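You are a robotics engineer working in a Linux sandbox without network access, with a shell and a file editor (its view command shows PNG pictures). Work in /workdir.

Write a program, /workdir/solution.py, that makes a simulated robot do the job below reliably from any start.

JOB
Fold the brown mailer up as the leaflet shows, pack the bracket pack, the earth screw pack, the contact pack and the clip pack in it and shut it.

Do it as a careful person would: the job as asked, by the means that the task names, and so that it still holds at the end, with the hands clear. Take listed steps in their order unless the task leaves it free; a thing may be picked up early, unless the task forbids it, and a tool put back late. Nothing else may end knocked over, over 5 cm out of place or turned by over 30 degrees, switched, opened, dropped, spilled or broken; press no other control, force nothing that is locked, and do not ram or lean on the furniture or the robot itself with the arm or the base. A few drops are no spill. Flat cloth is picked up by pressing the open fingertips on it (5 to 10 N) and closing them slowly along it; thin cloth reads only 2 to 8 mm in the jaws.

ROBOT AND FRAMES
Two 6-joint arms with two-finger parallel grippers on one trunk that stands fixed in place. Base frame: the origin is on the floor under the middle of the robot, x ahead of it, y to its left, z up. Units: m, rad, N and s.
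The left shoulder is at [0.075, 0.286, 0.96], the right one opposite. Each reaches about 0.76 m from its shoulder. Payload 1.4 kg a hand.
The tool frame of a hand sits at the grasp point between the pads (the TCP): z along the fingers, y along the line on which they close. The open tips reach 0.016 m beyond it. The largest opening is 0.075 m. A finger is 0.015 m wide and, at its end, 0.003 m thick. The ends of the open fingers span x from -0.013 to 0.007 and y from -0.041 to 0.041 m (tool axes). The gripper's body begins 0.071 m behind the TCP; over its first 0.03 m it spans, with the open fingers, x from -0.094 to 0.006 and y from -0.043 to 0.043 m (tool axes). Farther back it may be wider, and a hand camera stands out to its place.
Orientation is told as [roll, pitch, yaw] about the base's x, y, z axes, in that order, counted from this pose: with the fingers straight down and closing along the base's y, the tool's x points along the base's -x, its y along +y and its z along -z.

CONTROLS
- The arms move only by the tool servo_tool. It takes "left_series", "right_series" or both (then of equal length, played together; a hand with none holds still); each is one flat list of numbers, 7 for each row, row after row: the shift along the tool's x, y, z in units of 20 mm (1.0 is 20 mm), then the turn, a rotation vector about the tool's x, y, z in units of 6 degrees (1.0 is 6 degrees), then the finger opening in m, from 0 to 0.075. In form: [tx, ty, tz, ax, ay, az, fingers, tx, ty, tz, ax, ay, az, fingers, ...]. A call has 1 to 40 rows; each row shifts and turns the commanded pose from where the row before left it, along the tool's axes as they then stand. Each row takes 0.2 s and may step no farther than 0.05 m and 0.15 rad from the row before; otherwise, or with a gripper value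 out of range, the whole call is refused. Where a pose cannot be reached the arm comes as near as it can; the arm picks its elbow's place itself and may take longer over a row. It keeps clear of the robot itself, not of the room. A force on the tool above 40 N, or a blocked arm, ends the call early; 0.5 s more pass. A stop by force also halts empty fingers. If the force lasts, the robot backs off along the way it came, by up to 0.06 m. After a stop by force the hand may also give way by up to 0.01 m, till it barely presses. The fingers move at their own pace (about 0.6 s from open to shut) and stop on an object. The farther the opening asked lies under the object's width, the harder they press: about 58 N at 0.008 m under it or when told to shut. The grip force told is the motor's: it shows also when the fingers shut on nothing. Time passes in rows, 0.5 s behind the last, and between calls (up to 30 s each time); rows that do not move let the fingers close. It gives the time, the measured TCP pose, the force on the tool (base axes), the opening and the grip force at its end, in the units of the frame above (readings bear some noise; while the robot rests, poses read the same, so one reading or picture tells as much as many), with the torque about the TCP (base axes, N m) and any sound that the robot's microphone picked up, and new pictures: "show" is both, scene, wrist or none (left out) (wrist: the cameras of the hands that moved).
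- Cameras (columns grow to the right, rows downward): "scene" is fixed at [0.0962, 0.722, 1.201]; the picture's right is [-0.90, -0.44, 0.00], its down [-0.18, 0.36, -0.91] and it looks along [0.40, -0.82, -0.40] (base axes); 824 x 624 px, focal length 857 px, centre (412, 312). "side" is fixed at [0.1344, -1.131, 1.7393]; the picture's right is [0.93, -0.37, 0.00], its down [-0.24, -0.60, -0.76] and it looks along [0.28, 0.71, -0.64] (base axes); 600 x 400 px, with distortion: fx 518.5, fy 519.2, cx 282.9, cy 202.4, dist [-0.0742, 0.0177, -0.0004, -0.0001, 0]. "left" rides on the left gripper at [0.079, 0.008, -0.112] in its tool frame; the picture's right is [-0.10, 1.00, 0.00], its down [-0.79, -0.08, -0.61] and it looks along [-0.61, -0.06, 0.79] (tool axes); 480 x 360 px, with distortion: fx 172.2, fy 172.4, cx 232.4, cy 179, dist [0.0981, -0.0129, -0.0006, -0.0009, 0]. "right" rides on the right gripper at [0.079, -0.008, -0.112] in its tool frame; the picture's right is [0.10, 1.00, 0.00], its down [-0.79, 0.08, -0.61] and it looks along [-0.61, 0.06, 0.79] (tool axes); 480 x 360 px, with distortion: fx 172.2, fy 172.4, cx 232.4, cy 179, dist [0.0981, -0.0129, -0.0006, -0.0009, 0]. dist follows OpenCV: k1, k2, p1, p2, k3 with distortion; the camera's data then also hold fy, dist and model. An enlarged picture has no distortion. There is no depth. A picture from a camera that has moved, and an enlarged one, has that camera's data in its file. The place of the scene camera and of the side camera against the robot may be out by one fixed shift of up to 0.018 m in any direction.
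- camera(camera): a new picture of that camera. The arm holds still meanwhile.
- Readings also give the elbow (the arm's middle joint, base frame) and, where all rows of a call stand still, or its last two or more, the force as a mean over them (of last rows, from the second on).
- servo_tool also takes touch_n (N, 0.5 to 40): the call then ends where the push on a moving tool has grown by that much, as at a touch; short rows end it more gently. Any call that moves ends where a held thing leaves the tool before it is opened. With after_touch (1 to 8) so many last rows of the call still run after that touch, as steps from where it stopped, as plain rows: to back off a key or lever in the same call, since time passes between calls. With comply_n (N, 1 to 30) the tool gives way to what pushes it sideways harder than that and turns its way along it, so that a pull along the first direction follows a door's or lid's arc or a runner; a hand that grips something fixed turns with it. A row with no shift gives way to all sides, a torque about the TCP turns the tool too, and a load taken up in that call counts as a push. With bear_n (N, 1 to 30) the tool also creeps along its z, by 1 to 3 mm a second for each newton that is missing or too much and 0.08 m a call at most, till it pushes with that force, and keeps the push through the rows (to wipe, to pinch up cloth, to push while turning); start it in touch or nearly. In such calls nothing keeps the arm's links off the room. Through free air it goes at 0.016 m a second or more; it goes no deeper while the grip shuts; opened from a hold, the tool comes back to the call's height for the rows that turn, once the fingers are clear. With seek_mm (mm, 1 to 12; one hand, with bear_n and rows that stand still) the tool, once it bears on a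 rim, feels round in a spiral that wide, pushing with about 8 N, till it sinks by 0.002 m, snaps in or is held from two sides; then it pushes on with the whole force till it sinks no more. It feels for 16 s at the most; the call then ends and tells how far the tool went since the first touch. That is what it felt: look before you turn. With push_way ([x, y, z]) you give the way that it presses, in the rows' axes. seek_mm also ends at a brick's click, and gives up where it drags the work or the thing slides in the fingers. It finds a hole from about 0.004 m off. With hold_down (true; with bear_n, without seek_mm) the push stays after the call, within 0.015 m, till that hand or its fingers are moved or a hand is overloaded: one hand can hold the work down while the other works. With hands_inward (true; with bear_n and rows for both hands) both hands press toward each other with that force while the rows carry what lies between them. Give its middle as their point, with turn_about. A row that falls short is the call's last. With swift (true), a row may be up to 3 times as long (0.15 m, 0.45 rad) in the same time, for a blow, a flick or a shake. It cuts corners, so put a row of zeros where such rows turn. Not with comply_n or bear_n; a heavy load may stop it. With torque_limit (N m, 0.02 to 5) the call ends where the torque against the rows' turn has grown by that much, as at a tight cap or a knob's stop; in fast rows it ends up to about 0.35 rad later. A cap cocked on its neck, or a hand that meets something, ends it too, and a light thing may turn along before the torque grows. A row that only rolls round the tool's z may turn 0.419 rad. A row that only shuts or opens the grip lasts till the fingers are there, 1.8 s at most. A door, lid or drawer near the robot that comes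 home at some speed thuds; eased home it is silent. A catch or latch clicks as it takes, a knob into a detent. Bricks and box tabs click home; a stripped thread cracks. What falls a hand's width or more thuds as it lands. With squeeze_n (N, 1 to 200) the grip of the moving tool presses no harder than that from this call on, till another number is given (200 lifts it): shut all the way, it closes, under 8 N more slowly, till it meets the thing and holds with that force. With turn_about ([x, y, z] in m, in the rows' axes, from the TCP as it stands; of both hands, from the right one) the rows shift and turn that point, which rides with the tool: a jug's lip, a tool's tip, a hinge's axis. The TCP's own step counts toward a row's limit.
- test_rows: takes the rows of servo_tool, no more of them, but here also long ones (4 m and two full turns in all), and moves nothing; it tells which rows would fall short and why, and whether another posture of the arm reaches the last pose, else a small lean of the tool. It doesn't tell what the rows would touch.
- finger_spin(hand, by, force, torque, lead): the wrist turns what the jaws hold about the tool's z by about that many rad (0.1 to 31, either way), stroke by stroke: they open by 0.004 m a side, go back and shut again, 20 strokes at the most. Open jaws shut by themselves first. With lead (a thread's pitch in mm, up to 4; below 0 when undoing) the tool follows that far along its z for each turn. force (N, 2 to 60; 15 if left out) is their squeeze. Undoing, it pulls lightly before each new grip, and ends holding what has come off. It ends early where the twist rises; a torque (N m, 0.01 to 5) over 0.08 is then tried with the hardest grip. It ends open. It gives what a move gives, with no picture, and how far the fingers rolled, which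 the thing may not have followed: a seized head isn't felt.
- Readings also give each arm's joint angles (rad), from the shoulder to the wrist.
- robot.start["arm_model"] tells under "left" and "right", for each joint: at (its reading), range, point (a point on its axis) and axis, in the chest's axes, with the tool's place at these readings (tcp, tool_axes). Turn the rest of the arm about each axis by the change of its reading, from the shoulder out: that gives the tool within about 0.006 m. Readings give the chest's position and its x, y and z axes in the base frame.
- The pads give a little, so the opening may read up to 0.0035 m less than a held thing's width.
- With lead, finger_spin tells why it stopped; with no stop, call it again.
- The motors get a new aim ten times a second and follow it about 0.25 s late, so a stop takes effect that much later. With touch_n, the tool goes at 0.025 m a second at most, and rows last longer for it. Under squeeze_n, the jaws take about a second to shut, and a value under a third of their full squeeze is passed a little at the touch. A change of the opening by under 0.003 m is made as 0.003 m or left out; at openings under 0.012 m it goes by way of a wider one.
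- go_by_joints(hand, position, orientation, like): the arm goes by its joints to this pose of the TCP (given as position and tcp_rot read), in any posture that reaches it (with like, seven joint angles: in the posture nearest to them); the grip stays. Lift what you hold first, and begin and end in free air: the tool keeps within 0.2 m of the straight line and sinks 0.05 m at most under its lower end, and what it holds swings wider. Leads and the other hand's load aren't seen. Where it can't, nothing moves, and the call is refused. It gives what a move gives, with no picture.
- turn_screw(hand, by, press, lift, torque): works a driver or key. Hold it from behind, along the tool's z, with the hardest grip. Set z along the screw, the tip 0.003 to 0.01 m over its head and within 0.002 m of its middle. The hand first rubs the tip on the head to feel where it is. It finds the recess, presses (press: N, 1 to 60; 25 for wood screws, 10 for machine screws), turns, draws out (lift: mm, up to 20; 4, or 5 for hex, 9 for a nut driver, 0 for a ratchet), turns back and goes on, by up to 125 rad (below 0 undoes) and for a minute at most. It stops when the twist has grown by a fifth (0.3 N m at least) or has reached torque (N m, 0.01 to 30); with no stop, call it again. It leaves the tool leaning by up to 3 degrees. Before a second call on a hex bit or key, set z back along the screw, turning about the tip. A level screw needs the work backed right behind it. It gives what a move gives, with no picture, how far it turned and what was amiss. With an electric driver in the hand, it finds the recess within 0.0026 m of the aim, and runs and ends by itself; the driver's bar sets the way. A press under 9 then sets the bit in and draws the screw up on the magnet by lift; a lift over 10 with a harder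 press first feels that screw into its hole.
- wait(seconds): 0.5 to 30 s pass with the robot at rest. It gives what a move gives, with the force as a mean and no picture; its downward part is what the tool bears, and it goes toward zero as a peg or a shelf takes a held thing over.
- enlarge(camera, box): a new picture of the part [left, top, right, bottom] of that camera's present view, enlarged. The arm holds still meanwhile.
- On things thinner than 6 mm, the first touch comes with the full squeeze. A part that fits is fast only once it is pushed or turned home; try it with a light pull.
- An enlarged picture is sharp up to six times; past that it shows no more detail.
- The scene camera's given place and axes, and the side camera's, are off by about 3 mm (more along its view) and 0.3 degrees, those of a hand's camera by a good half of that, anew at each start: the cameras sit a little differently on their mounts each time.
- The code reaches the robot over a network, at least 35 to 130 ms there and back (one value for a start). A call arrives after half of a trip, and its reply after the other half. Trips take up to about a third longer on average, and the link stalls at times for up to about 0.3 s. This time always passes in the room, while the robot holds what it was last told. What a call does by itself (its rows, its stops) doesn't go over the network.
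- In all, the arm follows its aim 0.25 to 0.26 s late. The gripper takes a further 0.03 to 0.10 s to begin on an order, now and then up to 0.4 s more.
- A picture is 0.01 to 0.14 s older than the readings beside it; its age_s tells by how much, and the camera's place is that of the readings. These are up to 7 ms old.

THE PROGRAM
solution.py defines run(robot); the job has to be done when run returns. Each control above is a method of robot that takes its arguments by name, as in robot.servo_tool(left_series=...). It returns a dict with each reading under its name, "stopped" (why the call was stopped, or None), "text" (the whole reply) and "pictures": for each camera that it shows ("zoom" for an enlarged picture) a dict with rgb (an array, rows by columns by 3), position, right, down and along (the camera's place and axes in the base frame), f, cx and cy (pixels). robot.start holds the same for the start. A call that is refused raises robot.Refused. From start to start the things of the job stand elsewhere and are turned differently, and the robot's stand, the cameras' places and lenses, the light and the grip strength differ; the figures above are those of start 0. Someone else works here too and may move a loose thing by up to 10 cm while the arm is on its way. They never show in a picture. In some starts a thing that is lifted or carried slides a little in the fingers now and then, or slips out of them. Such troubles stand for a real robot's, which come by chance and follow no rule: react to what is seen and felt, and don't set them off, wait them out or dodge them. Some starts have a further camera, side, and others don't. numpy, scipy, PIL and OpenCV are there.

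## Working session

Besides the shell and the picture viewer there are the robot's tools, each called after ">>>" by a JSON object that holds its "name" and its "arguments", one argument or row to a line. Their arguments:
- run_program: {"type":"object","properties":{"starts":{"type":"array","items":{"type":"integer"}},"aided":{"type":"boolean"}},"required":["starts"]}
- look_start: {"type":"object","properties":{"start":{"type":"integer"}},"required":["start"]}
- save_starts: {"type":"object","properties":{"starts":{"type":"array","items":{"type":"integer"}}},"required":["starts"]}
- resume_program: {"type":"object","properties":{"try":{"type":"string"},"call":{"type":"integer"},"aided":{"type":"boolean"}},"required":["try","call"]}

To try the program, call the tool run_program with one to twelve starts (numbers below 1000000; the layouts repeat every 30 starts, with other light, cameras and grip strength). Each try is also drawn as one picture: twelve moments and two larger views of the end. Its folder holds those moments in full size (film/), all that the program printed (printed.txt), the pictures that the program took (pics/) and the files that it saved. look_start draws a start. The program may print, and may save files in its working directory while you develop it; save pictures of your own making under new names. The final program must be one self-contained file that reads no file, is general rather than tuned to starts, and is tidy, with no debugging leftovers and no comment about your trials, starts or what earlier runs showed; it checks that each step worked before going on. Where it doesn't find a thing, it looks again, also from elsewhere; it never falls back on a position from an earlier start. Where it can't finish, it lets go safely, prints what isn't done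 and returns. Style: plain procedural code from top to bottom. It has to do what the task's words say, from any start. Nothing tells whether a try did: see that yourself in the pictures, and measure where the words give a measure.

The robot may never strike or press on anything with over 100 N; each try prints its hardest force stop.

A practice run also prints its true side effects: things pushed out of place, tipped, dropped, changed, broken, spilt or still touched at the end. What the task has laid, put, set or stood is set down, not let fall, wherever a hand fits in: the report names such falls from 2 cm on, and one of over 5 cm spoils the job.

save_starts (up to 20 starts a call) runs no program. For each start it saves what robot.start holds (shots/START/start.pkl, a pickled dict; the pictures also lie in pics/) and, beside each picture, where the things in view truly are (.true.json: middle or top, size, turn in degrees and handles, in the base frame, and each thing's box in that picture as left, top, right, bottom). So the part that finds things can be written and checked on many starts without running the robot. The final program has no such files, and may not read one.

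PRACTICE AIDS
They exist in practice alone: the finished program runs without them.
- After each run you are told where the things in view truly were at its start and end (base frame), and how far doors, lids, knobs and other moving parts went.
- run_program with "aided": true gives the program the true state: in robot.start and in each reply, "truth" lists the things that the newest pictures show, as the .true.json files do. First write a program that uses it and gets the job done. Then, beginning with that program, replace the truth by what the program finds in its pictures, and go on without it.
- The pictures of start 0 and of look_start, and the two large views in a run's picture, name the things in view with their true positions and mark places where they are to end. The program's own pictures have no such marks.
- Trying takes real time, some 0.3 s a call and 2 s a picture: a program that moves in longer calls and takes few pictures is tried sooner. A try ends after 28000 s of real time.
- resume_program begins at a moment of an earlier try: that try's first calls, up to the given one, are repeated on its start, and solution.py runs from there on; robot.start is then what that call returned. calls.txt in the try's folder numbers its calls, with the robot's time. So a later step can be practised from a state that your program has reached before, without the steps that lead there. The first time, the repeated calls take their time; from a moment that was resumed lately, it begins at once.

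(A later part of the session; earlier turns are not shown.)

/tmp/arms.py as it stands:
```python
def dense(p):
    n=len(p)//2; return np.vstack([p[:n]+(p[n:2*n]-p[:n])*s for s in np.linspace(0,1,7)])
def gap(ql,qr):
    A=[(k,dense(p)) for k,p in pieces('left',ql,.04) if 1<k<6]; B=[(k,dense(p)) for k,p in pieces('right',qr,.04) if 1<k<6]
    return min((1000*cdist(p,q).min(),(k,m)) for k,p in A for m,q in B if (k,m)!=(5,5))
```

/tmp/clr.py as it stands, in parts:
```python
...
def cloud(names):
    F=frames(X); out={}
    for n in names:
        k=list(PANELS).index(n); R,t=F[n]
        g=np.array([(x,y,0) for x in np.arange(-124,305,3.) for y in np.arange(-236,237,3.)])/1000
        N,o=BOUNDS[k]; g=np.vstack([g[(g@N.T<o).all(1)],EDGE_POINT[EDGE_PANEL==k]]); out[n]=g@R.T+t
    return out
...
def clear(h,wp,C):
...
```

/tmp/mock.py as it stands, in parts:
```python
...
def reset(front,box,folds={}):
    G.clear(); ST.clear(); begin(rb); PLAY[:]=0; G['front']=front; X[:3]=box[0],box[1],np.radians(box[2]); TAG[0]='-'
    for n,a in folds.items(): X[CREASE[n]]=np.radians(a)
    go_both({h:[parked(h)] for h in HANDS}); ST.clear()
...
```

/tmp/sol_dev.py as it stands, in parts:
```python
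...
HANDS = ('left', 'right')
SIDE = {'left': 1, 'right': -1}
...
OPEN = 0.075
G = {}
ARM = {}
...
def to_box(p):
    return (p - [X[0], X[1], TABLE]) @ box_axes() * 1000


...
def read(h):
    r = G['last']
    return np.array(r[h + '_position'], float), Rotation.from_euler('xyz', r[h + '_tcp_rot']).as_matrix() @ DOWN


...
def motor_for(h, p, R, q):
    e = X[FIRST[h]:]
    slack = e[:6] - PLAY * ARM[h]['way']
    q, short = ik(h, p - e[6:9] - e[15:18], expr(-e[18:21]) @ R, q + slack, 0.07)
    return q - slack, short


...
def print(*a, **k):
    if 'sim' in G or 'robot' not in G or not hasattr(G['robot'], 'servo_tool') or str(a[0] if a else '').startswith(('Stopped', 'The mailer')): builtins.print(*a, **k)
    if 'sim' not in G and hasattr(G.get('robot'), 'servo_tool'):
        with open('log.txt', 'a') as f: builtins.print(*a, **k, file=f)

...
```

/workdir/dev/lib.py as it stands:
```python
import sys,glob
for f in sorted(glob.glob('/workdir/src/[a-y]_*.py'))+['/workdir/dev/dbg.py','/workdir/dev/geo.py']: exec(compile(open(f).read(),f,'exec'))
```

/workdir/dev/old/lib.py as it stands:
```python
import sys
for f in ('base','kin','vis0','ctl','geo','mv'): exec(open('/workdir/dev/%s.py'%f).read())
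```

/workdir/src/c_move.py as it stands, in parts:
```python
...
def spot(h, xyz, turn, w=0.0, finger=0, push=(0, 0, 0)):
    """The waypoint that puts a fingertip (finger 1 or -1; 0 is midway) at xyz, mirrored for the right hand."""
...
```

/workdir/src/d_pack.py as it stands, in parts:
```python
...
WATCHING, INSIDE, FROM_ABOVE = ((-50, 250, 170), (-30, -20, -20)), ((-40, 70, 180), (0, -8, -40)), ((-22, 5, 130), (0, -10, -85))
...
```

```bash
cd /workdir; cat src/b_see.py src/g_run.py dev/dbg.py
```

```text
# ---------------------------------------------------------------- seeing

REACHES = (30, 22, 15, 10, 6, 4, 3, 3)
FINGER = [[(x, y, z) for x in (-9, 6) for y in (-2, 6) for z in (17,)] + [(x, y, -12) for x in (-30, 7) for y in (-2, 12)],
          [(x, y, -12) for x in (-30, 7) for y in (-2, 12)] + [(x, y, -47) for x in (-60, 8) for y in (-2, 27)],
          [(x, y, -47) for x in (-60, 8) for y in (-2, 27)] + [(x, y, -72) for x in (-96, 8) for y in (-40, 32)]]


def project(view, points):
    """Pixels of points given in the camera's own axes."""
    return points[..., :2] / np.maximum(points[..., 2:], 0.005) * view['f'] + view['centre']


def fill(mask, pixels):
    hull = cv2.convexHull(np.clip(pixels, -4000, 4000).astype(np.float32))
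    cv2.fillConvexPoly(mask, np.round(hull * 4).astype(np.int32), 1, shift=2)


def sample(image, pixels):
    flat = pixels.reshape(-1, pixels.shape[-2], 2).astype(np.float32)
    return cv2.remap(image.astype(np.float32), flat[..., 0], flat[..., 1], cv2.INTER_LINEAR).reshape(pixels.shape[:-1])


def camera_pose(view, x):
    h = view['hand']
    p, R = true_pose(h, view['q'], x)
    e = x[FIRST[h]:]
    return p + R @ (view['mount'][0] + e[9:12]), R @ view['mount'][1] @ expr(e[12:15])


def robot_mask(view):
    """The pixels that the robot's own hands and forearms may cover."""
    mask = np.zeros(view['rgb'].shape[:2], np.uint8)
    c, C = camera_pose(view, X)
    ball = np.array([(x, y, z) for x in (-1, 0, 1) for y in (-1, 0, 1) for z in (-1, 0, 1) if x or y or z])
    ball = ball / np.linalg.norm(ball, axis=1)[:, None]
    for h in HANDS:
        q = motor(h)
        p, R = true_pose(h, q)
        half = 500 * G['last'][h + '_gripper_width']
        parts = [p + np.add(piece, (0, half, 0)) * (1, g, 1) / 1000 @ R.T for piece in FINGER for g in (1, -1)]
        parts.append(p + np.array([(x, y, z) for x in (-96, 10) for y in (-50, 50) for z in (-70, -112)]) / 1000 @ R.T)
        if h != view['hand']:
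            joints = fk(h, q, True)[3]
            wrist, lens = p + R @ (-0.044, 0, -0.17), p + R @ (0.086, 0, -0.12)
            for a, b, r in ((wrist, lens, 0.03), (wrist, joints[3], 0.07), (joints[3], joints[2], 0.06), (joints[2], joints[1], 0.06)):
                parts.append(np.vstack([a + r * ball, b + r * ball]))
        for part in parts:
            inside = (part - c) @ C
            if (inside[:, 2] > 0.005).sum() > 2:
                fill(mask, project(view, inside[inside[:, 2] > 0.005]))
    return mask


def make_view(pic, h):
    """A picture without distortion or colour cast, with a map of what is card (+1) and what is not (-1)."""
    f, centre = np.array([pic['f'], pic.get('fy') or pic['f']]), np.array([pic['cx'], pic['cy']]) - 0.5
    lens = np.array([[f[0], 0, centre[0]], [0, f[1], centre[1]], [0, 0, 1]])
    rgb = cv2.undistort(pic['rgb'].astype(np.float32) + 0.01, lens, np.array(pic.get('dist', np.zeros(5))))
    blank = np.pad(rgb[1:-1, 1:-1, 0] == 0, 1, constant_values=True)
    some = rgb[::3, ::3].reshape(-1, 3)
    total = some.sum(1) + 1
    warmth = (some[:, 0] - some[:, 2]) / total
    white = (total > np.percentile(total, 55)) & (some.max(1) < 250)
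    white &= warmth < np.percentile(warmth[white], 8) + 0.04
    rgb /= np.median(some[white], 0)
    p, R = read(h)
    mount = (pic['position'] - p) @ R, R.T @ square([pic['right'], pic['down'], pic['along']])
    view = dict(rgb=rgb, f=f, centre=centre, hand=h, q=motor(h), mount=mount)
    view['hidden'] = cv2.dilate(robot_mask(view) | blank, np.ones((5, 5), np.uint8)) > 0
    smooth = cv2.GaussianBlur(rgb, (0, 0), 0.8)
    light = smooth.mean(2)
    warmth = (smooth[..., 0] - smooth[..., 2]) / (light + 0.05)
    card = np.clip((warmth - 0.25) / 0.1, -1, 1)
    card[(light < 0.12) | (warmth > 1.15) | (view['hidden'] & (card < 0.9))] = 0
    gy, gx = np.gradient(np.log(light + 0.05))
    view.update(card=card, brown=rgb[..., 0] - rgb[..., 2], hsv=cv2.cvtColor(smooth, cv2.COLOR_RGB2HSV),
                slopes=[cv2.GaussianBlur(g, (0, 0), 1.0) for g in (gx * gx, gx * gy, gy * gy)])
    return view


def outline_points():
    """Points along the cut edges and creases: panel number, place, tangent and outward normal (m)."""
    rows = []
    for k, (_, _, _, outline) in enumerate(PANELS.values()):
        corners = np.array(outline, float)
        for a, b in zip(corners, np.roll(corners, -1, 0)):
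            length = np.linalg.norm(b - a)
            t = (b - a) / length
            n = np.array([t[1], -t[0]])
            n *= np.sign(n @ (a - corners.mean(0)))
            count = max(1, int(length / 5))
            rows += [(k, *(a + t * (2 + (length - 4) * (i + 0.5) / count)) / 1000, 0, *t, 0, *n, 0) for i in range(count)]
    rows = np.array(rows)
    return rows[:, 0].astype(int), rows[:, 1:4], rows[:, 4:7], rows[:, 7:]


def inner_points():
    """Points spread over the panels: panel number and place (m)."""
    grid = np.array([(x, y, 0) for x in range(-117, 305, 18) for y in range(-225, 235, 18)]) / 1000
    panel, index = np.nonzero([(grid @ normals.T < offsets).all(1) for normals, offsets in BOUNDS])
    return panel, grid[index]


EDGE_PANEL, EDGE_POINT, EDGE_ALONG, EDGE_OUT = outline_points()
BOUNDS = [(EDGE_OUT[EDGE_PANEL == k], (EDGE_OUT * EDGE_POINT).sum(1)[EDGE_PANEL == k]) for k in range(len(PANELS))]
INNER_PANEL, INNER_POINT = inner_points()
SLABS = [np.array([(x, y, z) for x, y in p[3] for z in (-1.5, 1.5)]) / 1000 for p in PANELS.values()]


def panels_in(view, x):
    """Rotation and shift of each panel in the camera's axes."""
    c, C = camera_pose(view, x)
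    poses = frames(x).values()
    return np.array([C.T @ R for R, _ in poses]), np.array([(t - c) @ C for _, t in poses])


def silhouette(view, x):
    mask = np.zeros(view['card'].shape, np.uint8)
    for slab, R, t in zip(SLABS, *panels_in(view, x)):
        points = slab @ R.T + t
        if points[:, 2].max() > 0.02:
            fill(mask, project(view, points))
    return mask


def placed(R, t, panel, points):
    return np.einsum('nij,nj->ni', R[panel], points) + t[panel]


def edge_pixels(view, x, panel, points):
    inside = placed(*panels_in(view, x), panel, points)
    return project(view, inside), inside[:, 2]


def find_edges(view, x, reach):
    """Where the mailer's silhouette is seen, within reach pixels of where x puts it."""
    R, t = panels_in(view, x)
    facing = -np.sign((R[:, :, 2] * t).sum(1))
    points = EDGE_POINT + np.outer(facing[EDGE_PANEL], (0, 0, 0.0015))
    uv, depth = edge_pixels(view, x, EDGE_PANEL, points)
    along, out = (edge_pixels(view, x, EDGE_PANEL, points + 0.001 * d)[0] - uv for d in (EDGE_ALONG, EDGE_OUT))
    normal = along[:, ::-1] * (1, -1) / (np.linalg.norm(along, axis=1)[:, None] + 1e-9)
    normal *= np.sign((normal * out).sum(1))[:, None]
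    steps = np.arange(-reach - 4, reach + 4.1, 0.5)
    line = uv[:, None] + steps[:, None] * normal[:, None]
    model = sample(silhouette(view, x), uv[:, None] + np.array([-2, 4, 7])[:, None] * normal[:, None])
    expected = (depth > 0.03) & (model[:, 0] > 0.5) & (model[:, 1:].max(1) < 0.5)
    card, brown = sample(view['card'], line), sample(view['brown'], line)
    span = max(6, reach)
    sums = np.cumsum(np.pad(card, ((0, 0), (span + 1, span))), 1)
    n = len(steps)
    split = (2 * sums[:, span:span + n] - sums[:, :n] - sums[:, 2 * span:2 * span + n]) / (2 * span)
    i = np.arange(len(uv))
    j = 8 + (split - 0.1 * (steps / reach) ** 2)[:, 8:-8].argmax(1)
    near = j[:, None] + np.arange(-6, 4)
    drop = brown[i[:, None], near - 2] - brown[i[:, None], near + 2]
    weight = np.maximum(drop - 0.5 * drop.max(1)[:, None], 0) + 1e-9
    offset = (steps[near] * weight).sum(1) / weight.sum(1)
    clear = sample(view['hidden'], line)[i[:, None], j[:, None] + np.arange(-2, 8)].max(1) < 0.5
    found = expected & clear & (split[i, j] > 0.6)
    expected &= np.abs(card[:, n // 2 - 8:n // 2 + 9]).mean(1) > 0.6
    return EDGE_PANEL[found], points[found], normal[found], (uv + offset[:, None] * normal)[found], expected.sum()


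def fit(view, x, reaches):
    """Refines x on the silhouette. Gives x, its covariance and the share of the visible outline that it explains."""
    h = view['hand']
    free = list(range(19)) + list(range(FIRST[h], FIRST[h] + 21))
    prior = np.linalg.inv(G['cov'])
    x = x.copy()
    for reach in reaches:
        panel, points, normal, target, expected = find_edges(view, x, reach)
        if len(panel) < 12:
            return x, G['cov'], 0
        miss = ((edge_pixels(view, x, panel, points)[0] - target) * normal).sum(1)
        J = np.zeros((len(miss), len(x)))
        for k in free:
            nudged = x.copy()
            nudged[k] += 1e-5
            J[:, k] = (((edge_pixels(view, nudged, panel, points)[0] - target) * normal).sum(1) - miss) / 1e-5
        step = np.zeros(len(x))
        for scale in (1.0, 0.5, 0.3, 0.3):
            weight = 1 / (1 + ((miss + J @ step) / (scale * reach)) ** 2) ** 2 / (0.4 * reach) ** 2
            H = prior + J.T @ (J * weight[:, None])
            step = np.linalg.solve(H, prior @ (X - x) - J.T @ (weight * miss))
        x += step
    return x, np.linalg.inv(H), (np.abs(miss + J @ step) < 1.5).sum() / max(expected, len(miss), 60)


def forget(indices, sigma, value=None):
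    """Drops what is known of these parts of the estimate."""
    G['cov'][indices, :] = G['cov'][:, indices] = 0
    G['cov'][indices, indices] = np.square(sigma)
    if value is not None:
        X[indices] = value


def disturb(mm, deg):
    G['cov'][BOX, BOX] += np.square([mm / 1000, mm / 1000, np.radians(deg)])


def expect(name, deg, sigma):
    forget([CREASE[name]], np.radians(sigma), np.radians(deg))


def covered(points, R, t):
    """Which of these points (in the camera's axes) lie behind a panel."""
    hidden = np.zeros(len(points), bool)
    for (normals, offsets), axes, origin in zip(BOUNDS, R, t):
        eye, local = -origin @ axes, (points - origin) @ axes
        beyond = np.flatnonzero(local[:, 2] * np.sign(eye[2]) < -0.002)
        hit = eye + (local[beyond] - eye) * (eye[2] / (eye[2] - local[beyond, 2:]))
        hidden[beyond] |= (hit @ normals.T < offsets).all(1)
    return hidden


def evidence(view, x):
    """How well the picture bears out x: card within its silhouette and contrast across its visible edges."""
    R, t = panels_in(view, x)
    points = placed(R, t, EDGE_PANEL, EDGE_POINT)
    uv = project(view, points)
    du, dv = (project(view, placed(R, t, EDGE_PANEL, EDGE_POINT + 0.005 * EDGE_ALONG)) - uv).T
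    a, b, c = (sample(slope, uv) for slope in view['slopes'])
    length = np.hypot(du, dv) + 1e-9
    across, along = a * dv * dv - 2 * b * du * dv + c * du * du, a * du * du + 2 * b * du * dv + c * dv * dv
    contrast = np.sqrt(np.maximum(across - along / 2, 0)) / length
    visible = ~covered(points, R, t) & (points[:, 2] > 0.03) & (sample(~view['hidden'], uv) > 0.5)
    edges = ((contrast / (contrast + 0.04) - 0.4) * np.minimum(length, 8))[visible].sum()
    return edges + 0.06 * view['card'][silhouette(view, x) > 0].sum()


def scan(view, x, name):
    """Tries a crease at all angles, and puts the one that the picture bears out into x and into the estimate."""
    i, degs, scores = CREASE[name], np.arange(-30, 130, 2.0), []
    for deg in degs:
        x[i] = np.radians(deg)
        scores.append(evidence(view, x) - 3 * np.log1p((x[i] - X[i]) ** 2 / G['cov'][i, i]))
    weights = np.exp((scores - max(scores)) / 1.5) * (np.abs(degs - degs[np.argmax(scores)]) < 15)
    best = np.average(degs, weights=weights)
    expect(name, best, np.hypot(1.5, np.average((degs - best) ** 2, weights=weights) ** 0.5))
    x[i] = X[i]


def search(view, spread, turn):
    """Looks for the mailer up to spread (m) and turn (degrees) from where it was, and makes that the estimate."""
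    c, C = camera_pose(view, X)
    R, t = panels_in(view, X)
    points = placed(R, t, INNER_PANEL, INNER_POINT)
    weight = ~covered(points, R, t) * np.abs((R[INNER_PANEL, :, 2] * points).sum(1)) / np.linalg.norm(points, axis=1)
    points = points @ C.T + c - (X[0], X[1], 0)
    steps = np.arange(-spread, spread + 0.001, 0.0125)
    places = np.array([(X[0] + dx, X[1] + dy, 0) for dx in steps for dy in steps])
    tries = []
    for deg in np.arange(-turn, turn + 1, 6):
        scores = sample(view['card'], project(view, (points @ rz(deg).T + places[:, None] - c) @ C)) @ weight
        tries.append((scores.max(), *places[scores.argmax(), :2], X[2] + np.radians(deg)))
    forget(BOX, (0.05, 0.05, 0.2))
    fits = []
    for _, *place in sorted(tries, reverse=True)[:5]:
        X[BOX] = place
        fits.append(fit(view, X, REACHES)[0])
    X[BOX] = max(fits, key=lambda x: evidence(view, x))[BOX]
    X[2] = (X[2] + np.pi) % (2 * np.pi) - np.pi


def study(view, spread=0.125, turn=42):
    """Updates the estimate from one wrist picture; tells whether the picture fits it."""
    slack = list(range(FIRST[view['hand']] + 15, FIRST[view['hand']] + 21))
    forget(slack, ARM_SIGMA[15:], 0)
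    before = X.copy(), G['cov'].copy()
    doubtful = [name for name, i in CREASE.items() if G['cov'][i, i] > np.radians(3.5) ** 2]
    for afresh in (False, True)[:1 + (spread > 0)]:
        if afresh:
            search(view, spread, turn)
        x, cov, share = fit(view, X, REACHES)
        if doubtful:
            for name in doubtful:
                scan(view, x, name)
            x, cov, share = fit(view, x, REACHES[3:])
        surprise = (x - X) @ np.linalg.solve(G['cov'], x - X)
        G['share'], G['surprise'] = share, surprise  # dev
        if share > 0.6 and surprise < 150:
            X[:], G['cov'] = x, cov
            return True
        X[:], G['cov'] = before[0], before[1].copy()
    return False


def look(h, **search_range):
    G['view'] = make_view(call('camera', camera=h)['pictures'][h], h)
    return study(G['view'], **search_range)


def table_front(view):
    """The x of the table's front edge, where its neutral top ends against the reddish floor."""
    c, C = camera_pose(view, X)
    xs, ys = np.arange(0.14, 0.38, 0.004), np.arange(-0.5, 0.5, 0.005)
    uv = project(view, (np.array([[(x, y, TABLE) for y in ys] for x in xs]) - c) @ C)
    red, green, blue = (np.log(sample(view['rgb'][..., i], uv) + 0.02) for i in range(3))
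    bare = (sample(~view['hidden'], uv) > 0.99) & (sample(view['hsv'][..., 1], uv) < 0.25)
    floor = np.clip((red + blue) / 2 - green - 0.02, -0.02, 0.02) * bare
    return xs[np.cumsum(floor.sum(1)).argmax()]


def on_level(view, pixels, z):
    """The points at height z that these pixels show."""
    c, C = camera_pose(view, X)
    rays = np.c_[(pixels - view['centre']) / view['f'], np.ones(len(pixels))] @ C.T
    return c + rays * (z - c[2]) / np.minimum(rays[:, 2:], -1e-3)


def coloured(view, hues, least):
    """The pixels within these hues whose colour is stronger than least."""
    hue, strength, light = view['hsv'].transpose(2, 0, 1)
    return ((hue - hues[0]) % 360 < hues[1] - hues[0]) & (strength > least) & (light > 0.08)


def blobs(view, hues, least):
    """The pixels of each patch within these hues whose core is stronger than least, the largest first."""
    mask = coloured(view, hues, 0.09 / np.maximum(view['hsv'][..., 2], 0.3))
    count, labels = cv2.connectedComponents(cv2.dilate(mask.astype(np.uint8), np.ones((3, 3), np.uint8)))
    cores = np.bincount(labels[coloured(view, hues, max(least, 0.38))], minlength=count)
    return [np.argwhere(mask & (labels == k))[:, ::-1] for k in np.argsort(-cores)[:3] if cores[k] > 8]


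def fit_block(view, pixels, size):
    """Fits a block of this size (mm), lying on the table, into a patch's outline.

    Gives its x, y and yaw (degrees), the misfit (pixels) and the share of the outline that nothing hides."""
    c, C = camera_pose(view, X)
    ways = np.array([(cos(deg), sin(deg)) for deg in range(0, 360, 10)])
    extent = pixels @ ways.T
    outside = pixels[extent.argmax(0)] + ways
    clear = (sample(~view['hidden'], outside) > 0.99) & ~covered((on_level(view, outside + ways, TABLE + 0.012) - c) @ C, *panels_in(view, X))
    corners = np.array([(x, y, z) for x in (-0.5, 0.5) for y in (-0.5, 0.5) for z in (0, 1)]) * size / 1000

    def miss(place):
        uv = project(view, (corners @ rz(place[2]).T + (*place[:2], TABLE) - c) @ C)
        beyond = (uv @ ways.T).max(0) - extent.max(0) - 0.3
        return np.where(clear | (beyond < 0), beyond, 0.05 * beyond)

    x, y, _ = on_level(view, pixels, TABLE + size[2] / 2000).mean(0)
    best = min((least_squares(miss, (x, y, yaw), x_scale=(0.01, 0.01, 20)) for yaw in (10, 55, 100, 145)), key=lambda r: r.cost)
    return best.x, np.sqrt(np.mean(best.fun ** 2)), clear.mean()


# ---------------------------------------------------------------- the job

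def prepare():
    clear_work_area()
    x = max(0.372, G['front'] + 0.16)
    drag_blank(x, np.interp(x, (0.38, 0.41), (0, 0.02)), np.interp(x, (0.41, 0.47), (14, 22)))
    clear_work_area()


def give_up():
    """Lowers a pack that is still held till it touches, opens the hands and lifts them clear."""
    for h in HANDS:
        ARM[h].update(q=motor(h), load=np.zeros(6))
        if ARM[h]['w'] == 0 and opening(h) > 0.03:
            go(h, (np.r_[aim(h)[0][:2], TABLE + 0.025], aim(h)[1], 0.0, NO_PUSH), step=0.005, touch_n=8)
        go(h, (*aim(h), min(OPEN, opening(h) + 0.02), NO_PUSH), still=3)
        let_go(h, 0.08, 0.04)
        park(h)


STEPS = [('finding the mailer and the packs', survey), ('making room', prepare), ('folding the front wall', fold_front_wall),
         ('folding the back wall', fold_back_wall), ('folding the right ears', fold_right_ears),
         ('folding the left ears', fold_left_ears), ('folding the left side', fold_left_side), ('folding the right side', fold_right_side),
         ('creasing the tuck flap', fold_tuck), ('packing', pack_all), ('folding the wings', fold_wings), ('shutting the lid', shut_mailer)]


def run(robot):
    begin(robot)
    for i, (_, step) in enumerate(STEPS):
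        try:
            step()
            mark(step.__name__)
        except (Stuck, robot.Refused) as trouble:
            give_up()
            print(f'Stopped: {trouble}. Not done:', ', '.join(what for what, _ in STEPS[i:]))
            return
    print('The mailer is folded, packed and shut.')
# dev helpers (not in the final program)
import pickle, os, copy
np.set_printoptions(precision=4, suppress=True, linewidth=170)
def overlay(view, x=None, scale=2):
    x = X if x is None else x
    im = np.clip(view['rgb'][..., ::-1] * 200, 0, 255).astype(np.uint8); im[view['hidden'], 0] = 160
    im = cv2.resize(im, None, fx=scale, fy=scale, interpolation=cv2.INTER_CUBIC)
    uv, d = edge_pixels(view, x, EDGE_PANEL, EDGE_POINT)
    for u in uv[d > .03]: cv2.circle(im, tuple(int(v) for v in np.clip((u + .5) * scale, -99, 9999)), 1, (0, 0, 255), -1)
    for u in find_edges(view, x, 3)[3]: cv2.circle(im, tuple(int(v) for v in (u + .5) * scale), 1, (0, 255, 0), -1)
    return im
def sheet(ims, cols, path='/tmp/l.png', width=None):
    ims = list(ims); ims += [ims[0] * 0] * (-len(ims) % cols)
    im = np.vstack([np.hstack(ims[i:i + cols]) for i in range(0, len(ims), cols)])
    if width: im = cv2.resize(im, None, fx=width / im.shape[1], fy=width / im.shape[1], interpolation=cv2.INTER_AREA)
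    cv2.imwrite(path, im)
def truth(r=None):
    return {t['name'].replace('brown mailer ', ''): t for t in (r or G['last']).get('truth', [])}
def true_box(r=None):
    m = truth(r)['brown mailer']
    return np.array([*m['centre'][:2], np.radians((m['yaw'] + 270) % 360 - 180)])
def short_name(n):
    return ''.join(w[:1] if i < len(n.split()) - 1 else w[:2] for i, w in enumerate(n.split()))
def ang(r=None):
    T = {n: t for n, t in truth(r).items() if not G.get('hide') or not any(k in n for k in G['hide'])}; m = T.get('brown mailer', {})
    return ' '.join(short_name(n) + '=%.0f' % t['now'] for n, t in sorted(T.items()) if 'now' in t and abs(t['now']) > G.get('min', 1.5)) + (' | %.0f %.0f %.0f a%.0f t%.0f' % (*(np.array(m['centre']) * 1000 - [0, 0, 741]), m['yaw'] + 90, m['tilt']) if m else '')
def note(tag, h=None, finger=0):
    if h is None: print(tag, ang()); return
    print(tag, h[0], tip_place(h, finger).round(1), 'e', ((where(h)[0] - aim(h)[0]) @ box_axes() * 1000).round().astype(int), 'w%.1f' % (1000 * G['last'][h + '_gripper_width']), ang(), extra())
    if 'sim' in G: G['sim'].snap(tag)
    elif G.get('film'): call('camera', camera=G['film'])
def extra():
    s = ''
    if G.get('short', 0) > 1e-3: s += ' SHORT %.0f' % (G['short'] * 1000)
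    if G.get('stop'): s += ' STOP ' + ' '.join(l for l in G['stop'].split('\n') if not l.startswith(('left', 'right', 't:', 'chest', 'truth', 'stops so')))[:130]
    if G.get('sound'): s += ' SOUND ' + G['sound']
    if G.get('tight'): s += ' TIGHT ' + ' '.join('%s%d:%.2f' % (*k, v) for k, v in sorted(G.pop('tight').items()))
    G['short'] = 0; G['stop'] = G['sound'] = None
    return s + (' :: ' + G['sim'].news() if 'sim' in G else '')
_call = call
def call(name, **k):
    r = _call(name, **k); G['n'] = G.get('n', 0) + 1
    for l in r['text'].split('\n'):
        if 'sound' in l.lower() or 'click' in l.lower() or 'thud' in l.lower(): G['sound'] = (G.get('sound') or '') + l[:120]
    up = [(t['name'][:3], t['centre'], t.get('tilt'), t['yaw']) for t in r.get('truth', []) if t['name'] in PACKS and t['centre'][2] > 0.757]
    if r.get('stopped') or (up and name != 'camera' and 'sim' not in G):
        hh = next((PACKS[t['name']]['hand'] for t in r.get('truth', []) if t['name'] in PACKS and t['centre'][2] > 0.757), None)
        print('   call', G['n'], 't=%.1f' % r['t'], str(r.get('stopped'))[:110], *[(n, to_box(np.array(c)).round(), tl, ((np.array(c) - where(hh)[0]) @ where(hh)[1] * 1000).round()) for n, c, tl, y in up],
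              *(('w%.1f' % (1000 * opening(hh)), 'g', r[hh + '_grasp_force'], 'F', r[hh + '_contact_force']) if hh else ()))
    for t in r.get('truth', []): G.setdefault('T', {})[t['name'].replace('brown mailer ', '')] = t
    return r
_command = command
def command(h):
    q = ARM[h]['q']; lo, hi = ARM[h]['range'].T
    for j, m in enumerate(np.minimum(q - lo, hi - q)):
        if m < (.6 if j == 2 else .16): G.setdefault('tight', {})[h[0], j + 1] = min(m, G.get('tight', {}).get((h[0], j + 1), 9))
    return _command(h)
_look = look
def look(h, *a, **k):
    if 'sim' in G:
        X[:3] = true_box(); G['view'] = None
        for n, t in truth().items():
            if n in CREASE: X[CREASE[n]] = np.radians(t['now'])
        return True
    p0 = to_box(where(h)[0]); before = copy.deepcopy((X, G['cov'], ARM)); sure = [n for n, i in CREASE.items() if G['cov'][i, i] < np.radians(3.5) ** 2]
    ok = _look(h, *a, **k); T = truth()
    r = {k: v for k, v in G['last'].items() if k != 'arm_model'}; r['pictures'] = {h: dict(r['pictures'][h], rgb=cv2.imencode('.png', r['pictures'][h]['rgb'])[1])}
    G.setdefault('shots', []).append((h, before, r, G['n']))
    err = ((X[:3] - true_box()) * [1000, 1000, 57.3]).round() if 'brown mailer' in T else ''
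    print(' look#%d' % (len(G['shots']) - 1), h[0], 'OK' if ok else 'FAILED', '%.2f %.0f' % (G['share'], G['surprise']), 'moved', (to_box(where(h)[0]) - p0).round(1), 'err', err,
          ' '.join('%s=%.0f/%s' % (short_name(n), angle(n), '%.0f' % T[n]['now'] if n in T else '?') for n in CREASE if n not in sure or abs(angle(n) - T.get(n, {}).get('now', angle(n))) > 3))
    return ok
_spot_pack, _is_packed, _table_front = spot_pack, is_packed, table_front
def spot_pack(name):
    t = truth().get(name)
    if 'sim' in G:
        yaw = PLACE.get(name, (0, 0, 0))[2]; PLACE[name] = np.array([*t['centre'][:2], yaw + wrapped(t['yaw'] - yaw, 180)]); return 1
    c = _spot_pack(name)
    if c and t and 'front' in G: print('  pack', name, '%.2f' % c, PLACE[name].round(3), 'err', ((PLACE[name][:2] - t['centre'][:2]) * 1000).round(), '%.0f' % wrapped(PLACE[name][2] - t['yaw'], 180))
    return c
def is_packed(name):
    t = truth().get(name)
    if 'sim' in G: return (abs(to_box(np.array(t['centre']))[:2]) < (56, 94)).all()
    c = _is_packed(name); print('  packed', name, c, t and (to_box(np.array(t['centre'])).round(), 'yaw %.0f' % wrapped(t['yaw'] - np.degrees(X[2]), 180), t.get('tilt'))); return c
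def table_front(view):
    f = G['FRONT'] if 'sim' in G else _table_front(view); print('  front %.3f' % f); return f
SKIP = ('robot', 'last', 'marks', 'sim', 'shots', 'view')
def mark(name):
    print('MARK', name, G.get('n'), 't=%.0f' % G['last']['t'], ang())
    if 'sim' in G: return
    G.setdefault('marks', {})[name] = copy.deepcopy((G['n'], X, ARM, PLACE, {k: v for k, v in G.items() if k not in SKIP}))
    pickle.dump(G['marks'], open('marks.pkl', 'wb'))
def restore(robot):
    import base64
    n, x, arm, place, g = pickle.loads(base64.b64decode(STATE))
    G.update(g, robot=robot, last=dict(robot.start)); ARM.update(arm); X[:] = x; PLACE.update(place)
def dump():
    if 'sim' not in G: pickle.dump(G.get('shots', []), open('shots.pkl', 'wb'))
def now(name): return G['T'][name]['now']
_settle = settle_command
def settle_command(h):
    if 'sim' in G: ARM[h]['sure'] = True; return
    p = where(h)[0]; _settle(h); print(' resync', h[0], ARM[h]['sure'], ((where(h)[0] - p) * 1000).round())


_run, _begin = run, begin
def run_steps(robot, first=None, last=None):
    global begin
    names = [f.__name__ for _, f in STEPS]
    STEPS[:] = STEPS[names.index(first) if first else 0:names.index(last) + 1 if last else None]
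    if 'STATE' in globals(): begin = restore
    elif 'sim' in G: begin = lambda r: None
    try: _run(robot)
    finally: dump()
import builtins
def print(*a, **k):
    if 'sim' in G or 'robot' not in G or not hasattr(G['robot'], 'servo_tool') or str(a[0] if a else '').startswith(('Stopped', 'The mailer')): builtins.print(*a, **k)
    if 'sim' not in G and hasattr(G.get('robot'), 'servo_tool'):
        with open('log.txt', 'a') as f: builtins.print(*a, **k, file=f)
```

```bash
cd /workdir; cat /tmp/m18.py; cat /tmp/clr.py | head -30; time python /tmp/m20.py
```

```text
exec(open('/tmp/mock.py').read()); exec(open('/tmp/arms.py').read())
GAP={}; _cmd=command
def send(commands,**k):
    r=mock_send(commands,**k); return r
import inspect
def command(h):
    d=gap(ARM['left']['q'],ARM['right']['q']); st=[f.function for f in inspect.stack(0)][2:7]
    k=(TAG[0],next((f for f in st if f not in('plan','go','reach','go_both','<dictcomp>','follow')),'?'),h[0])
    if d[0]<GAP.get(k,(999,))[0]: GAP[k]=d
    return _cmd(h)
F={'front wall':89,'back wall':90,'lid':-12,'tuck flap':50}
for h in HANDS: F.update({h+' outer wall':90,h+' wall top':85,h+' inner wall':95,h+' front ear':90,h+' back ear':90})
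def spot_pack(n): return 1
def is_packed(n): return True
def holds_pack(n,g): return True
def show(lim=90):
    print({k:(round(v[0]),v[1]) for k,v in GAP.items() if v[0]<lim}); GAP.clear()
if __name__=='__main__':
    reset(.2,(.42,0,5),F)
    PLACE.update({'bracket pack':np.array([.42,.38,0]),'earth screw pack':np.array([.38,.46,0]),'contact pack':np.array([.4,-.36,30]),'clip pack':np.array([.36,-.45,0])})
    G['minw']=.009
    do('pack',pack_all); do('wings',fold_wings); do('shut',shut_mailer); report(); show()
    reset(.2,(.41,0,15),{'front wall':80}); G['minw']=.003
    do('back',fold_back_wall); do('re',fold_right_ears); do('le',fold_left_ears); report(); show()
    do('rs',roll_side,'left',True); G['minw']=.008; do('rs',latch_side,'left'); G['minw']=.003; leave_wall('right',on_front_wall)
    do('rs2',hold_for,'right',on_front_wall,SQUARE); do('rs2',roll_side,'right',False);  G['minw']=.008; do('rs2',latch_side,'right'); leave_wall('left',on_front_wall); do('tuck',fold_tuck); report(); show()
exec(open('/tmp/mock.py').read())
from scipy.spatial import ConvexHull
def cloud(names):
    F=frames(X); out={}
    for n in names:
        k=list(PANELS).index(n); R,t=F[n]
        g=np.array([(x,y,0) for x in np.arange(-124,305,3.) for y in np.arange(-236,237,3.)])/1000
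        N,o=BOUNDS[k]; g=np.vstack([g[(g@N.T<o).all(1)],EDGE_POINT[EDGE_PANEL==k]]); out[n]=g@R.T+t
    return out
def hand_eqs(h,w):
    parts=hand_parts(SIDE[h])+[cyl((-44,0,-137),(-44,0,-198),30)]+[p*[1,s,1]+[0,s*w*500,0] for p in GFINGER[1:] for s in (1,-1)]
    return parts,[ConvexHull(p).equations for p in parts]
_E={}
def clear(h,wp,C):
    p,R,w,_=wp
    if (h,round(w,3)) not in _E: _E[h,round(w,3)]=hand_eqs(h,w)
    parts,E=_E[h,round(w,3)]; out={}
    for n,P in C.items():
        L=(P-p)@R*1000; d=[(L@e[:,:3].T+e[:,3]).max(1).min()-1.5 for e in E]; out[n]=(min(d),int(np.argmin(d)))
    out['table']=(min(((q/1000@R.T+p)[:,2].min()-TABLE)*1000 for q in parts),0)
    return out
 pack r side -19
 pack l side -19
 wings r J3 0.20, side 23
 wings l side 23
{}
((-40, 70, 180), (0, -8, -40)) [(23, 'tuck flap'), (23, 'tuck flap')]
((-22, 5, 130), (0, -10, -85)) [(-1, 'tuck flap'), (-1, 'tuck flap')]
((10, 40, 140), (-5, -5, -70)) [(-8, 'tuck flap'), (-8, 'tuck flap')]
bracket pack -20 0 0   grip (0, -12, 0) (0, 'front wall') (5, 'tuck flap') slot (0, -12, 25) (10, 'lid') 
bracket pack -32 20 0
bracket pack 0 38 10   grip (0, -12, 16) (-3, 'front wall') (15, 'tuck flap') slot (0, -12, 25) (10, 'lid') 
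bracket pack 15 0 180   grip (180, -22, 16) (6, 'front wall') (12, 'tuck flap') slot (360, -22, 25) (9, 'lid') 
earth screw pack -19 49 0   grip (0, -22, 0) (0, 'left wall top') (27, 'tuck flap') slot (0, -22, 0) (4, 'left wall top') 
earth screw pack -19 62 15   grip (0, -22, 16) (6, 'left wall top') (9, 'tuck flap') slot (0, -22, 16) (13, 'front wall') 
earth screw pack -19 75 0
earth screw pack -10 66 90   grip (180, -12, 8) (-3, 'front wall') (14, 'tuck flap') slot (180, -12, 8) (-4, 'lid') 
 again l J6 0.07, short 10
earth screw pack -10 60 135   grip (180, 0, 16) (-5, 'lid') (-6, 'tuck flap') slot (360, 0, 16) (-11, 'lid') 
 again l J4 0.07, short 3
clip pack -19 -50 0   grip (0, -22, 0) (0, 'right wall top') (27, 'tuck flap') slot (0, -22, 0) (4, 'right wall top') 
clip pack -19 -75 180
clip pack -15 -62 -20   grip (0, -22, -16) (0, 'lid') (2, 'tuck flap') slot (0, -22, -16) (13, 'front wall') 
real	0m9.617s
user	0m9.690s
sys	0m0.167s
```

```bash
cd /workdir; cat > /tmp/m21.py <<'E'
__name__='x'
exec(open('/tmp/m18.py').read())
src=open('/tmp/clr.py').read().split('\n'); exec('\n'.join(src[1:21])+'\n    return out\n' if 'return out' not in '\n'.join(src[19:21]) else '\n'.join(src[1:21]))
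G['minw']=.009
def cl(h,wp): return min((round(v[0]),k) for k,v in clear(h,wp,C).items() if k!='table')
for box in ((.42,0,5),(.39,0,-5),(.46,.02,15)):
  reset(.2,box,{**F,'lid':-5,'tuck flap':58}); C=cloud(['lid','tuck flap','left lid wing','right lid wing','front wall','left wall top','right wall top'])
  for v in (INSIDE,FROM_ABOVE,((-35,5,130),(0,-16,-85)),((-35,5,120),(0,-16,-85)),((-40,5,115),(0,-12,-85)),((-30,5,110),(0,-18,-85)),((-30,5,100),(0,-16,-85)),((-35,15,110),(0,-12,-75)),((-35,15,105),(0,-10,-65))):
    out=[]
    for h in HANDS:
        wp=spot(h,*v,OPEN); q,s=motor_for(h,*wp[:2],ARM[h]['home']); lo,hi=ARM[h]['range'].T
        cam=to_box(wp[0]+wp[1]@[.079,.008*SIDE[h],-.112]).round()
        out.append((cl(h,wp),round(s*1000),np.minimum(q-lo,hi-q).min().round(2),cam))
    print(box,v,out)
E
python /tmp/m21.py; cat /tmp/mock.py
```

```text
(0.42, 0, 5) ((-40, 70, 180), (0, -8, -40)) [((18, 'tuck flap'), 0, np.float64(0.34), array([-114.,  128.,  298.])), ((18, 'tuck flap'), 0, np.float64(0.36), array([-114., -128.,  298.]))]
(0.42, 0, 5) ((-22, 5, 130), (0, -10, -85)) [((-8, 'tuck flap'), 0, np.float64(0.41), array([-43.,  86., 256.])), ((-8, 'tuck flap'), 0, np.float64(0.48), array([-43., -86., 256.]))]
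(0.42, 0, 5) ((-35, 5, 130), (0, -16, -85)) [((12, 'tuck flap'), 0, np.float64(0.55), array([-69.,  86., 253.])), ((12, 'tuck flap'), 0, np.float64(0.64), array([-69., -86., 253.]))]
(0.42, 0, 5) ((-35, 5, 120), (0, -16, -85)) [((11, 'tuck flap'), 0, np.float64(0.59), array([-69.,  86., 243.])), ((11, 'tuck flap'), 0, np.float64(0.68), array([-69., -86., 243.]))]
(0.42, 0, 5) ((-40, 5, 115), (0, -12, -85)) [((11, 'tuck flap'), 0, np.float64(0.54), array([-66.,  86., 240.])), ((11, 'tuck flap'), 0, np.float64(0.61), array([-66., -86., 240.]))]
(0.42, 0, 5) ((-30, 5, 110), (0, -18, -85)) [((12, 'tuck flap'), 0, np.float64(0.65), array([-68.,  86., 232.])), ((12, 'tuck flap'), 0, np.float64(0.75), array([-68., -86., 232.]))]
(0.42, 0, 5) ((-30, 5, 100), (0, -16, -85)) [((12, 'tuck flap'), 0, np.float64(0.65), array([-64.,  86., 223.])), ((12, 'tuck flap'), 0, np.float64(0.74), array([-64., -86., 223.]))]
(0.42, 0, 5) ((-35, 15, 110), (0, -12, -75)) [((0, 'tuck flap'), 0, np.float64(0.56), array([-74.,  95., 232.])), ((0, 'tuck flap'), 0, np.float64(0.63), array([-74., -95., 232.]))]
(0.42, 0, 5) ((-35, 15, 105), (0, -10, -65)) [((-3, 'tuck flap'), 0, np.float64(0.53), array([-84.,  92., 226.])), ((-3, 'tuck flap'), 0, np.float64(0.59), array([-84., -92., 226.]))]
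(0.39, 0, -5) ((-40, 70, 180), (0, -8, -40)) [((18, 'tuck flap'), 0, np.float64(0.4), array([-114.,  128.,  298.])), ((18, 'tuck flap'), 0, np.float64(0.38), array([-114., -128.,  298.]))]
(0.39, 0, -5) ((-22, 5, 130), (0, -10, -85)) [((-8, 'tuck flap'), 0, np.float64(0.53), array([-43.,  86., 256.])), ((-8, 'tuck flap'), 0, np.float64(0.47), array([-43., -86., 256.]))]
(0.39, 0, -5) ((-35, 5, 130), (0, -16, -85)) [((12, 'tuck flap'), 0, np.float64(0.67), array([-69.,  86., 253.])), ((12, 'tuck flap'), 0, np.float64(0.59), array([-69., -86., 253.]))]
(0.39, 0, -5) ((-35, 5, 120), (0, -16, -85)) [((11, 'tuck flap'), 0, np.float64(0.7), array([-69.,  86., 243.])), ((11, 'tuck flap'), 0, np.float64(0.62), array([-69., -86., 243.]))]
(0.39, 0, -5) ((-40, 5, 115), (0, -12, -85)) [((11, 'tuck flap'), 0, np.float64(0.65), array([-66.,  86., 240.])), ((11, 'tuck flap'), 0, np.float64(0.58), array([-66., -86., 240.]))]
(0.39, 0, -5) ((-30, 5, 110), (0, -18, -85)) [((12, 'tuck flap'), 0, np.float64(0.77), array([-68.,  86., 232.])), ((12, 'tuck flap'), 0, np.float64(0.68), array([-68., -86., 232.]))]
(0.39, 0, -5) ((-30, 5, 100), (0, -16, -85)) [((12, 'tuck flap'), 0, np.float64(0.77), array([-64.,  86., 223.])), ((12, 'tuck flap'), 0, np.float64(0.68), array([-64., -86., 223.]))]
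(0.39, 0, -5) ((-35, 15, 110), (0, -12, -75)) [((0, 'tuck flap'), 0, np.float64(0.66), array([-74.,  95., 232.])), ((0, 'tuck flap'), 0, np.float64(0.6), array([-74., -95., 232.]))]
(0.39, 0, -5) ((-35, 15, 105), (0, -10, -65)) [((-3, 'tuck flap'), 0, np.float64(0.63), array([-84.,  92., 226.])), ((-3, 'tuck flap'), 0, np.float64(0.58), array([-84., -92., 226.]))]
(0.46, 0.02, 15) ((-40, 70, 180), (0, -8, -40)) [((18, 'tuck flap'), 0, np.float64(0.28), array([-114.,  128.,  298.])), ((18, 'tuck flap'), 0, np.float64(0.22), array([-114., -128.,  298.]))]
(0.46, 0.02, 15) ((-22, 5, 130), (0, -10, -85)) [((-8, 'tuck flap'), 0, np.float64(0.29), array([-43.,  86., 256.])), ((-8, 'tuck flap'), 0, np.float64(0.39), array([-43., -86., 256.]))]
(0.46, 0.02, 15) ((-35, 5, 130), (0, -16, -85)) [((12, 'tuck flap'), 0, np.float64(0.44), array([-69.,  86., 253.])), ((12, 'tuck flap'), 0, np.float64(0.62), array([-69., -86., 253.]))]
(0.46, 0.02, 15) ((-35, 5, 120), (0, -16, -85)) [((11, 'tuck flap'), 0, np.float64(0.47), array([-69.,  86., 243.])), ((11, 'tuck flap'), 0, np.float64(0.65), array([-69., -86., 243.]))]
(0.46, 0.02, 15) ((-40, 5, 115), (0, -12, -85)) [((11, 'tuck flap'), 0, np.float64(0.42), array([-66.,  86., 240.])), ((11, 'tuck flap'), 0, np.float64(0.56), array([-66., -86., 240.]))]
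(0.46, 0.02, 15) ((-30, 5, 110), (0, -18, -85)) [((12, 'tuck flap'), 0, np.float64(0.54), array([-68.,  86., 232.])), ((12, 'tuck flap'), 0, np.float64(0.73), array([-68., -86., 232.]))]
(0.46, 0.02, 15) ((-30, 5, 100), (0, -16, -85)) [((12, 'tuck flap'), 0, np.float64(0.54), array([-64.,  86., 223.])), ((12, 'tuck flap'), 0, np.float64(0.71), array([-64., -86., 223.]))]
(0.46, 0.02, 15) ((-35, 15, 110), (0, -12, -75)) [((0, 'tuck flap'), 0, np.float64(0.46), array([-74.,  95., 232.])), ((0, 'tuck flap'), 0, np.float64(0.56), array([-74., -95., 232.]))]
(0.46, 0.02, 15) ((-35, 15, 105), (0, -10, -65)) [((-3, 'tuck flap'), 0, np.float64(0.43), array([-84.,  92., 226.])), ((-3, 'tuck flap'), 0, np.float64(0.5), array([-84., -92., 226.]))]
# kinematic mock: checks joint margins / reach / room along the planned waypoints
exec(open('/workdir/dev/lib.py').read())
class Rb: Refused=KeyError
rb=Rb(); rb.start=pickle.load(open('/workdir/shots/20/start.pkl','rb'))
ST={}; TAG=['']
def mock_send(commands,**k):
    for h in commands:
        a=ARM[h]; a['cmd']=commands[h][-1][:2]; p,R=fk(h,a['q'])
        G['last'].update({h+'_position':list(p),h+'_tcp_rot':list(Rotation.from_matrix(R@DOWN).as_euler('xyz')),h+'_joint angles':list(np.insert(a['q'],2,0)),h+'_gripper_width':max(a['w'],G.get('minw',.003))})
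    G['rows']=G.get('rows',0)+max(map(len,commands.values()))+3
    return True
send=mock_send
def command(h):
    a=ARM[h]; q=a['q']; lo,hi=a['range'].T; m=np.minimum(q-lo,hi-q)-(0,0,.3,0,0,0); s=ST.setdefault((TAG[0],h[0]),{})
    P=np.vstack([p for k,p in pieces(h,q,a['w']) if k>1]); P=np.vstack([P]+[(p[:len(p)//2]+p[len(p)//2:])/2 for k,p in pieces(h,q,a['w']) if k in(2,3)]); x,y,z=P.T; wall=G['front']+.55
    def low(k,v,e=''):
        if v<s.get(k,(9,))[0]: s[k]=(v,e)
    low('J',m.min(),m.argmin()+1); low('short',-G.get('short',0)); G['short']=0
    low('slab',np.hypot(np.maximum(x-.16,0),np.maximum(abs(z-.85)-.03,0)).min()); low('wall',(wall-x).min())
    low('leaf',np.max([wall-.18+.25*(z-TABLE)-x,y+.12,z-1.03],0).min()); o=abs(y)>.3
    if o.any(): low('side',z[o].min()-TABLE-.024)
    return (*fk(h,q),a['w'])
def call(n,**k): return G['last']
def note(*a): pass
def mark(*a): pass
def look(h,**k): return True
def settle_command(h): ARM[h]['sure']=True
def learn(h): pass
def reset(front,box,folds={}):
    G.clear(); ST.clear(); begin(rb); PLAY[:]=0; G['front']=front; X[:3]=box[0],box[1],np.radians(box[2]); TAG[0]='-'
    for n,a in folds.items(): X[CREASE[n]]=np.radians(a)
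    go_both({h:[parked(h)] for h in HANDS}); ST.clear()
def report(pre=''):
    for (t,h),s in ST.items():
        bad=[('J%d %.2f'%(s['J'][1],s['J'][0]),s['J'][0]<.2),('short %.0f'%(-1e3*s['short'][0]),s['short'][0]<-.001)]+[('%s %.0f'%(k,1e3*s[k][0]),s[k][0]<.03) for k in ('slab','wall','leaf','side') if k in s]
        if any(b for _,b in bad): print(pre,t,h,', '.join(w for w,b in bad if b))
    ST.clear()
def do(tag,f,*a,**k): TAG[0]=tag; return f(*a,**k)
```

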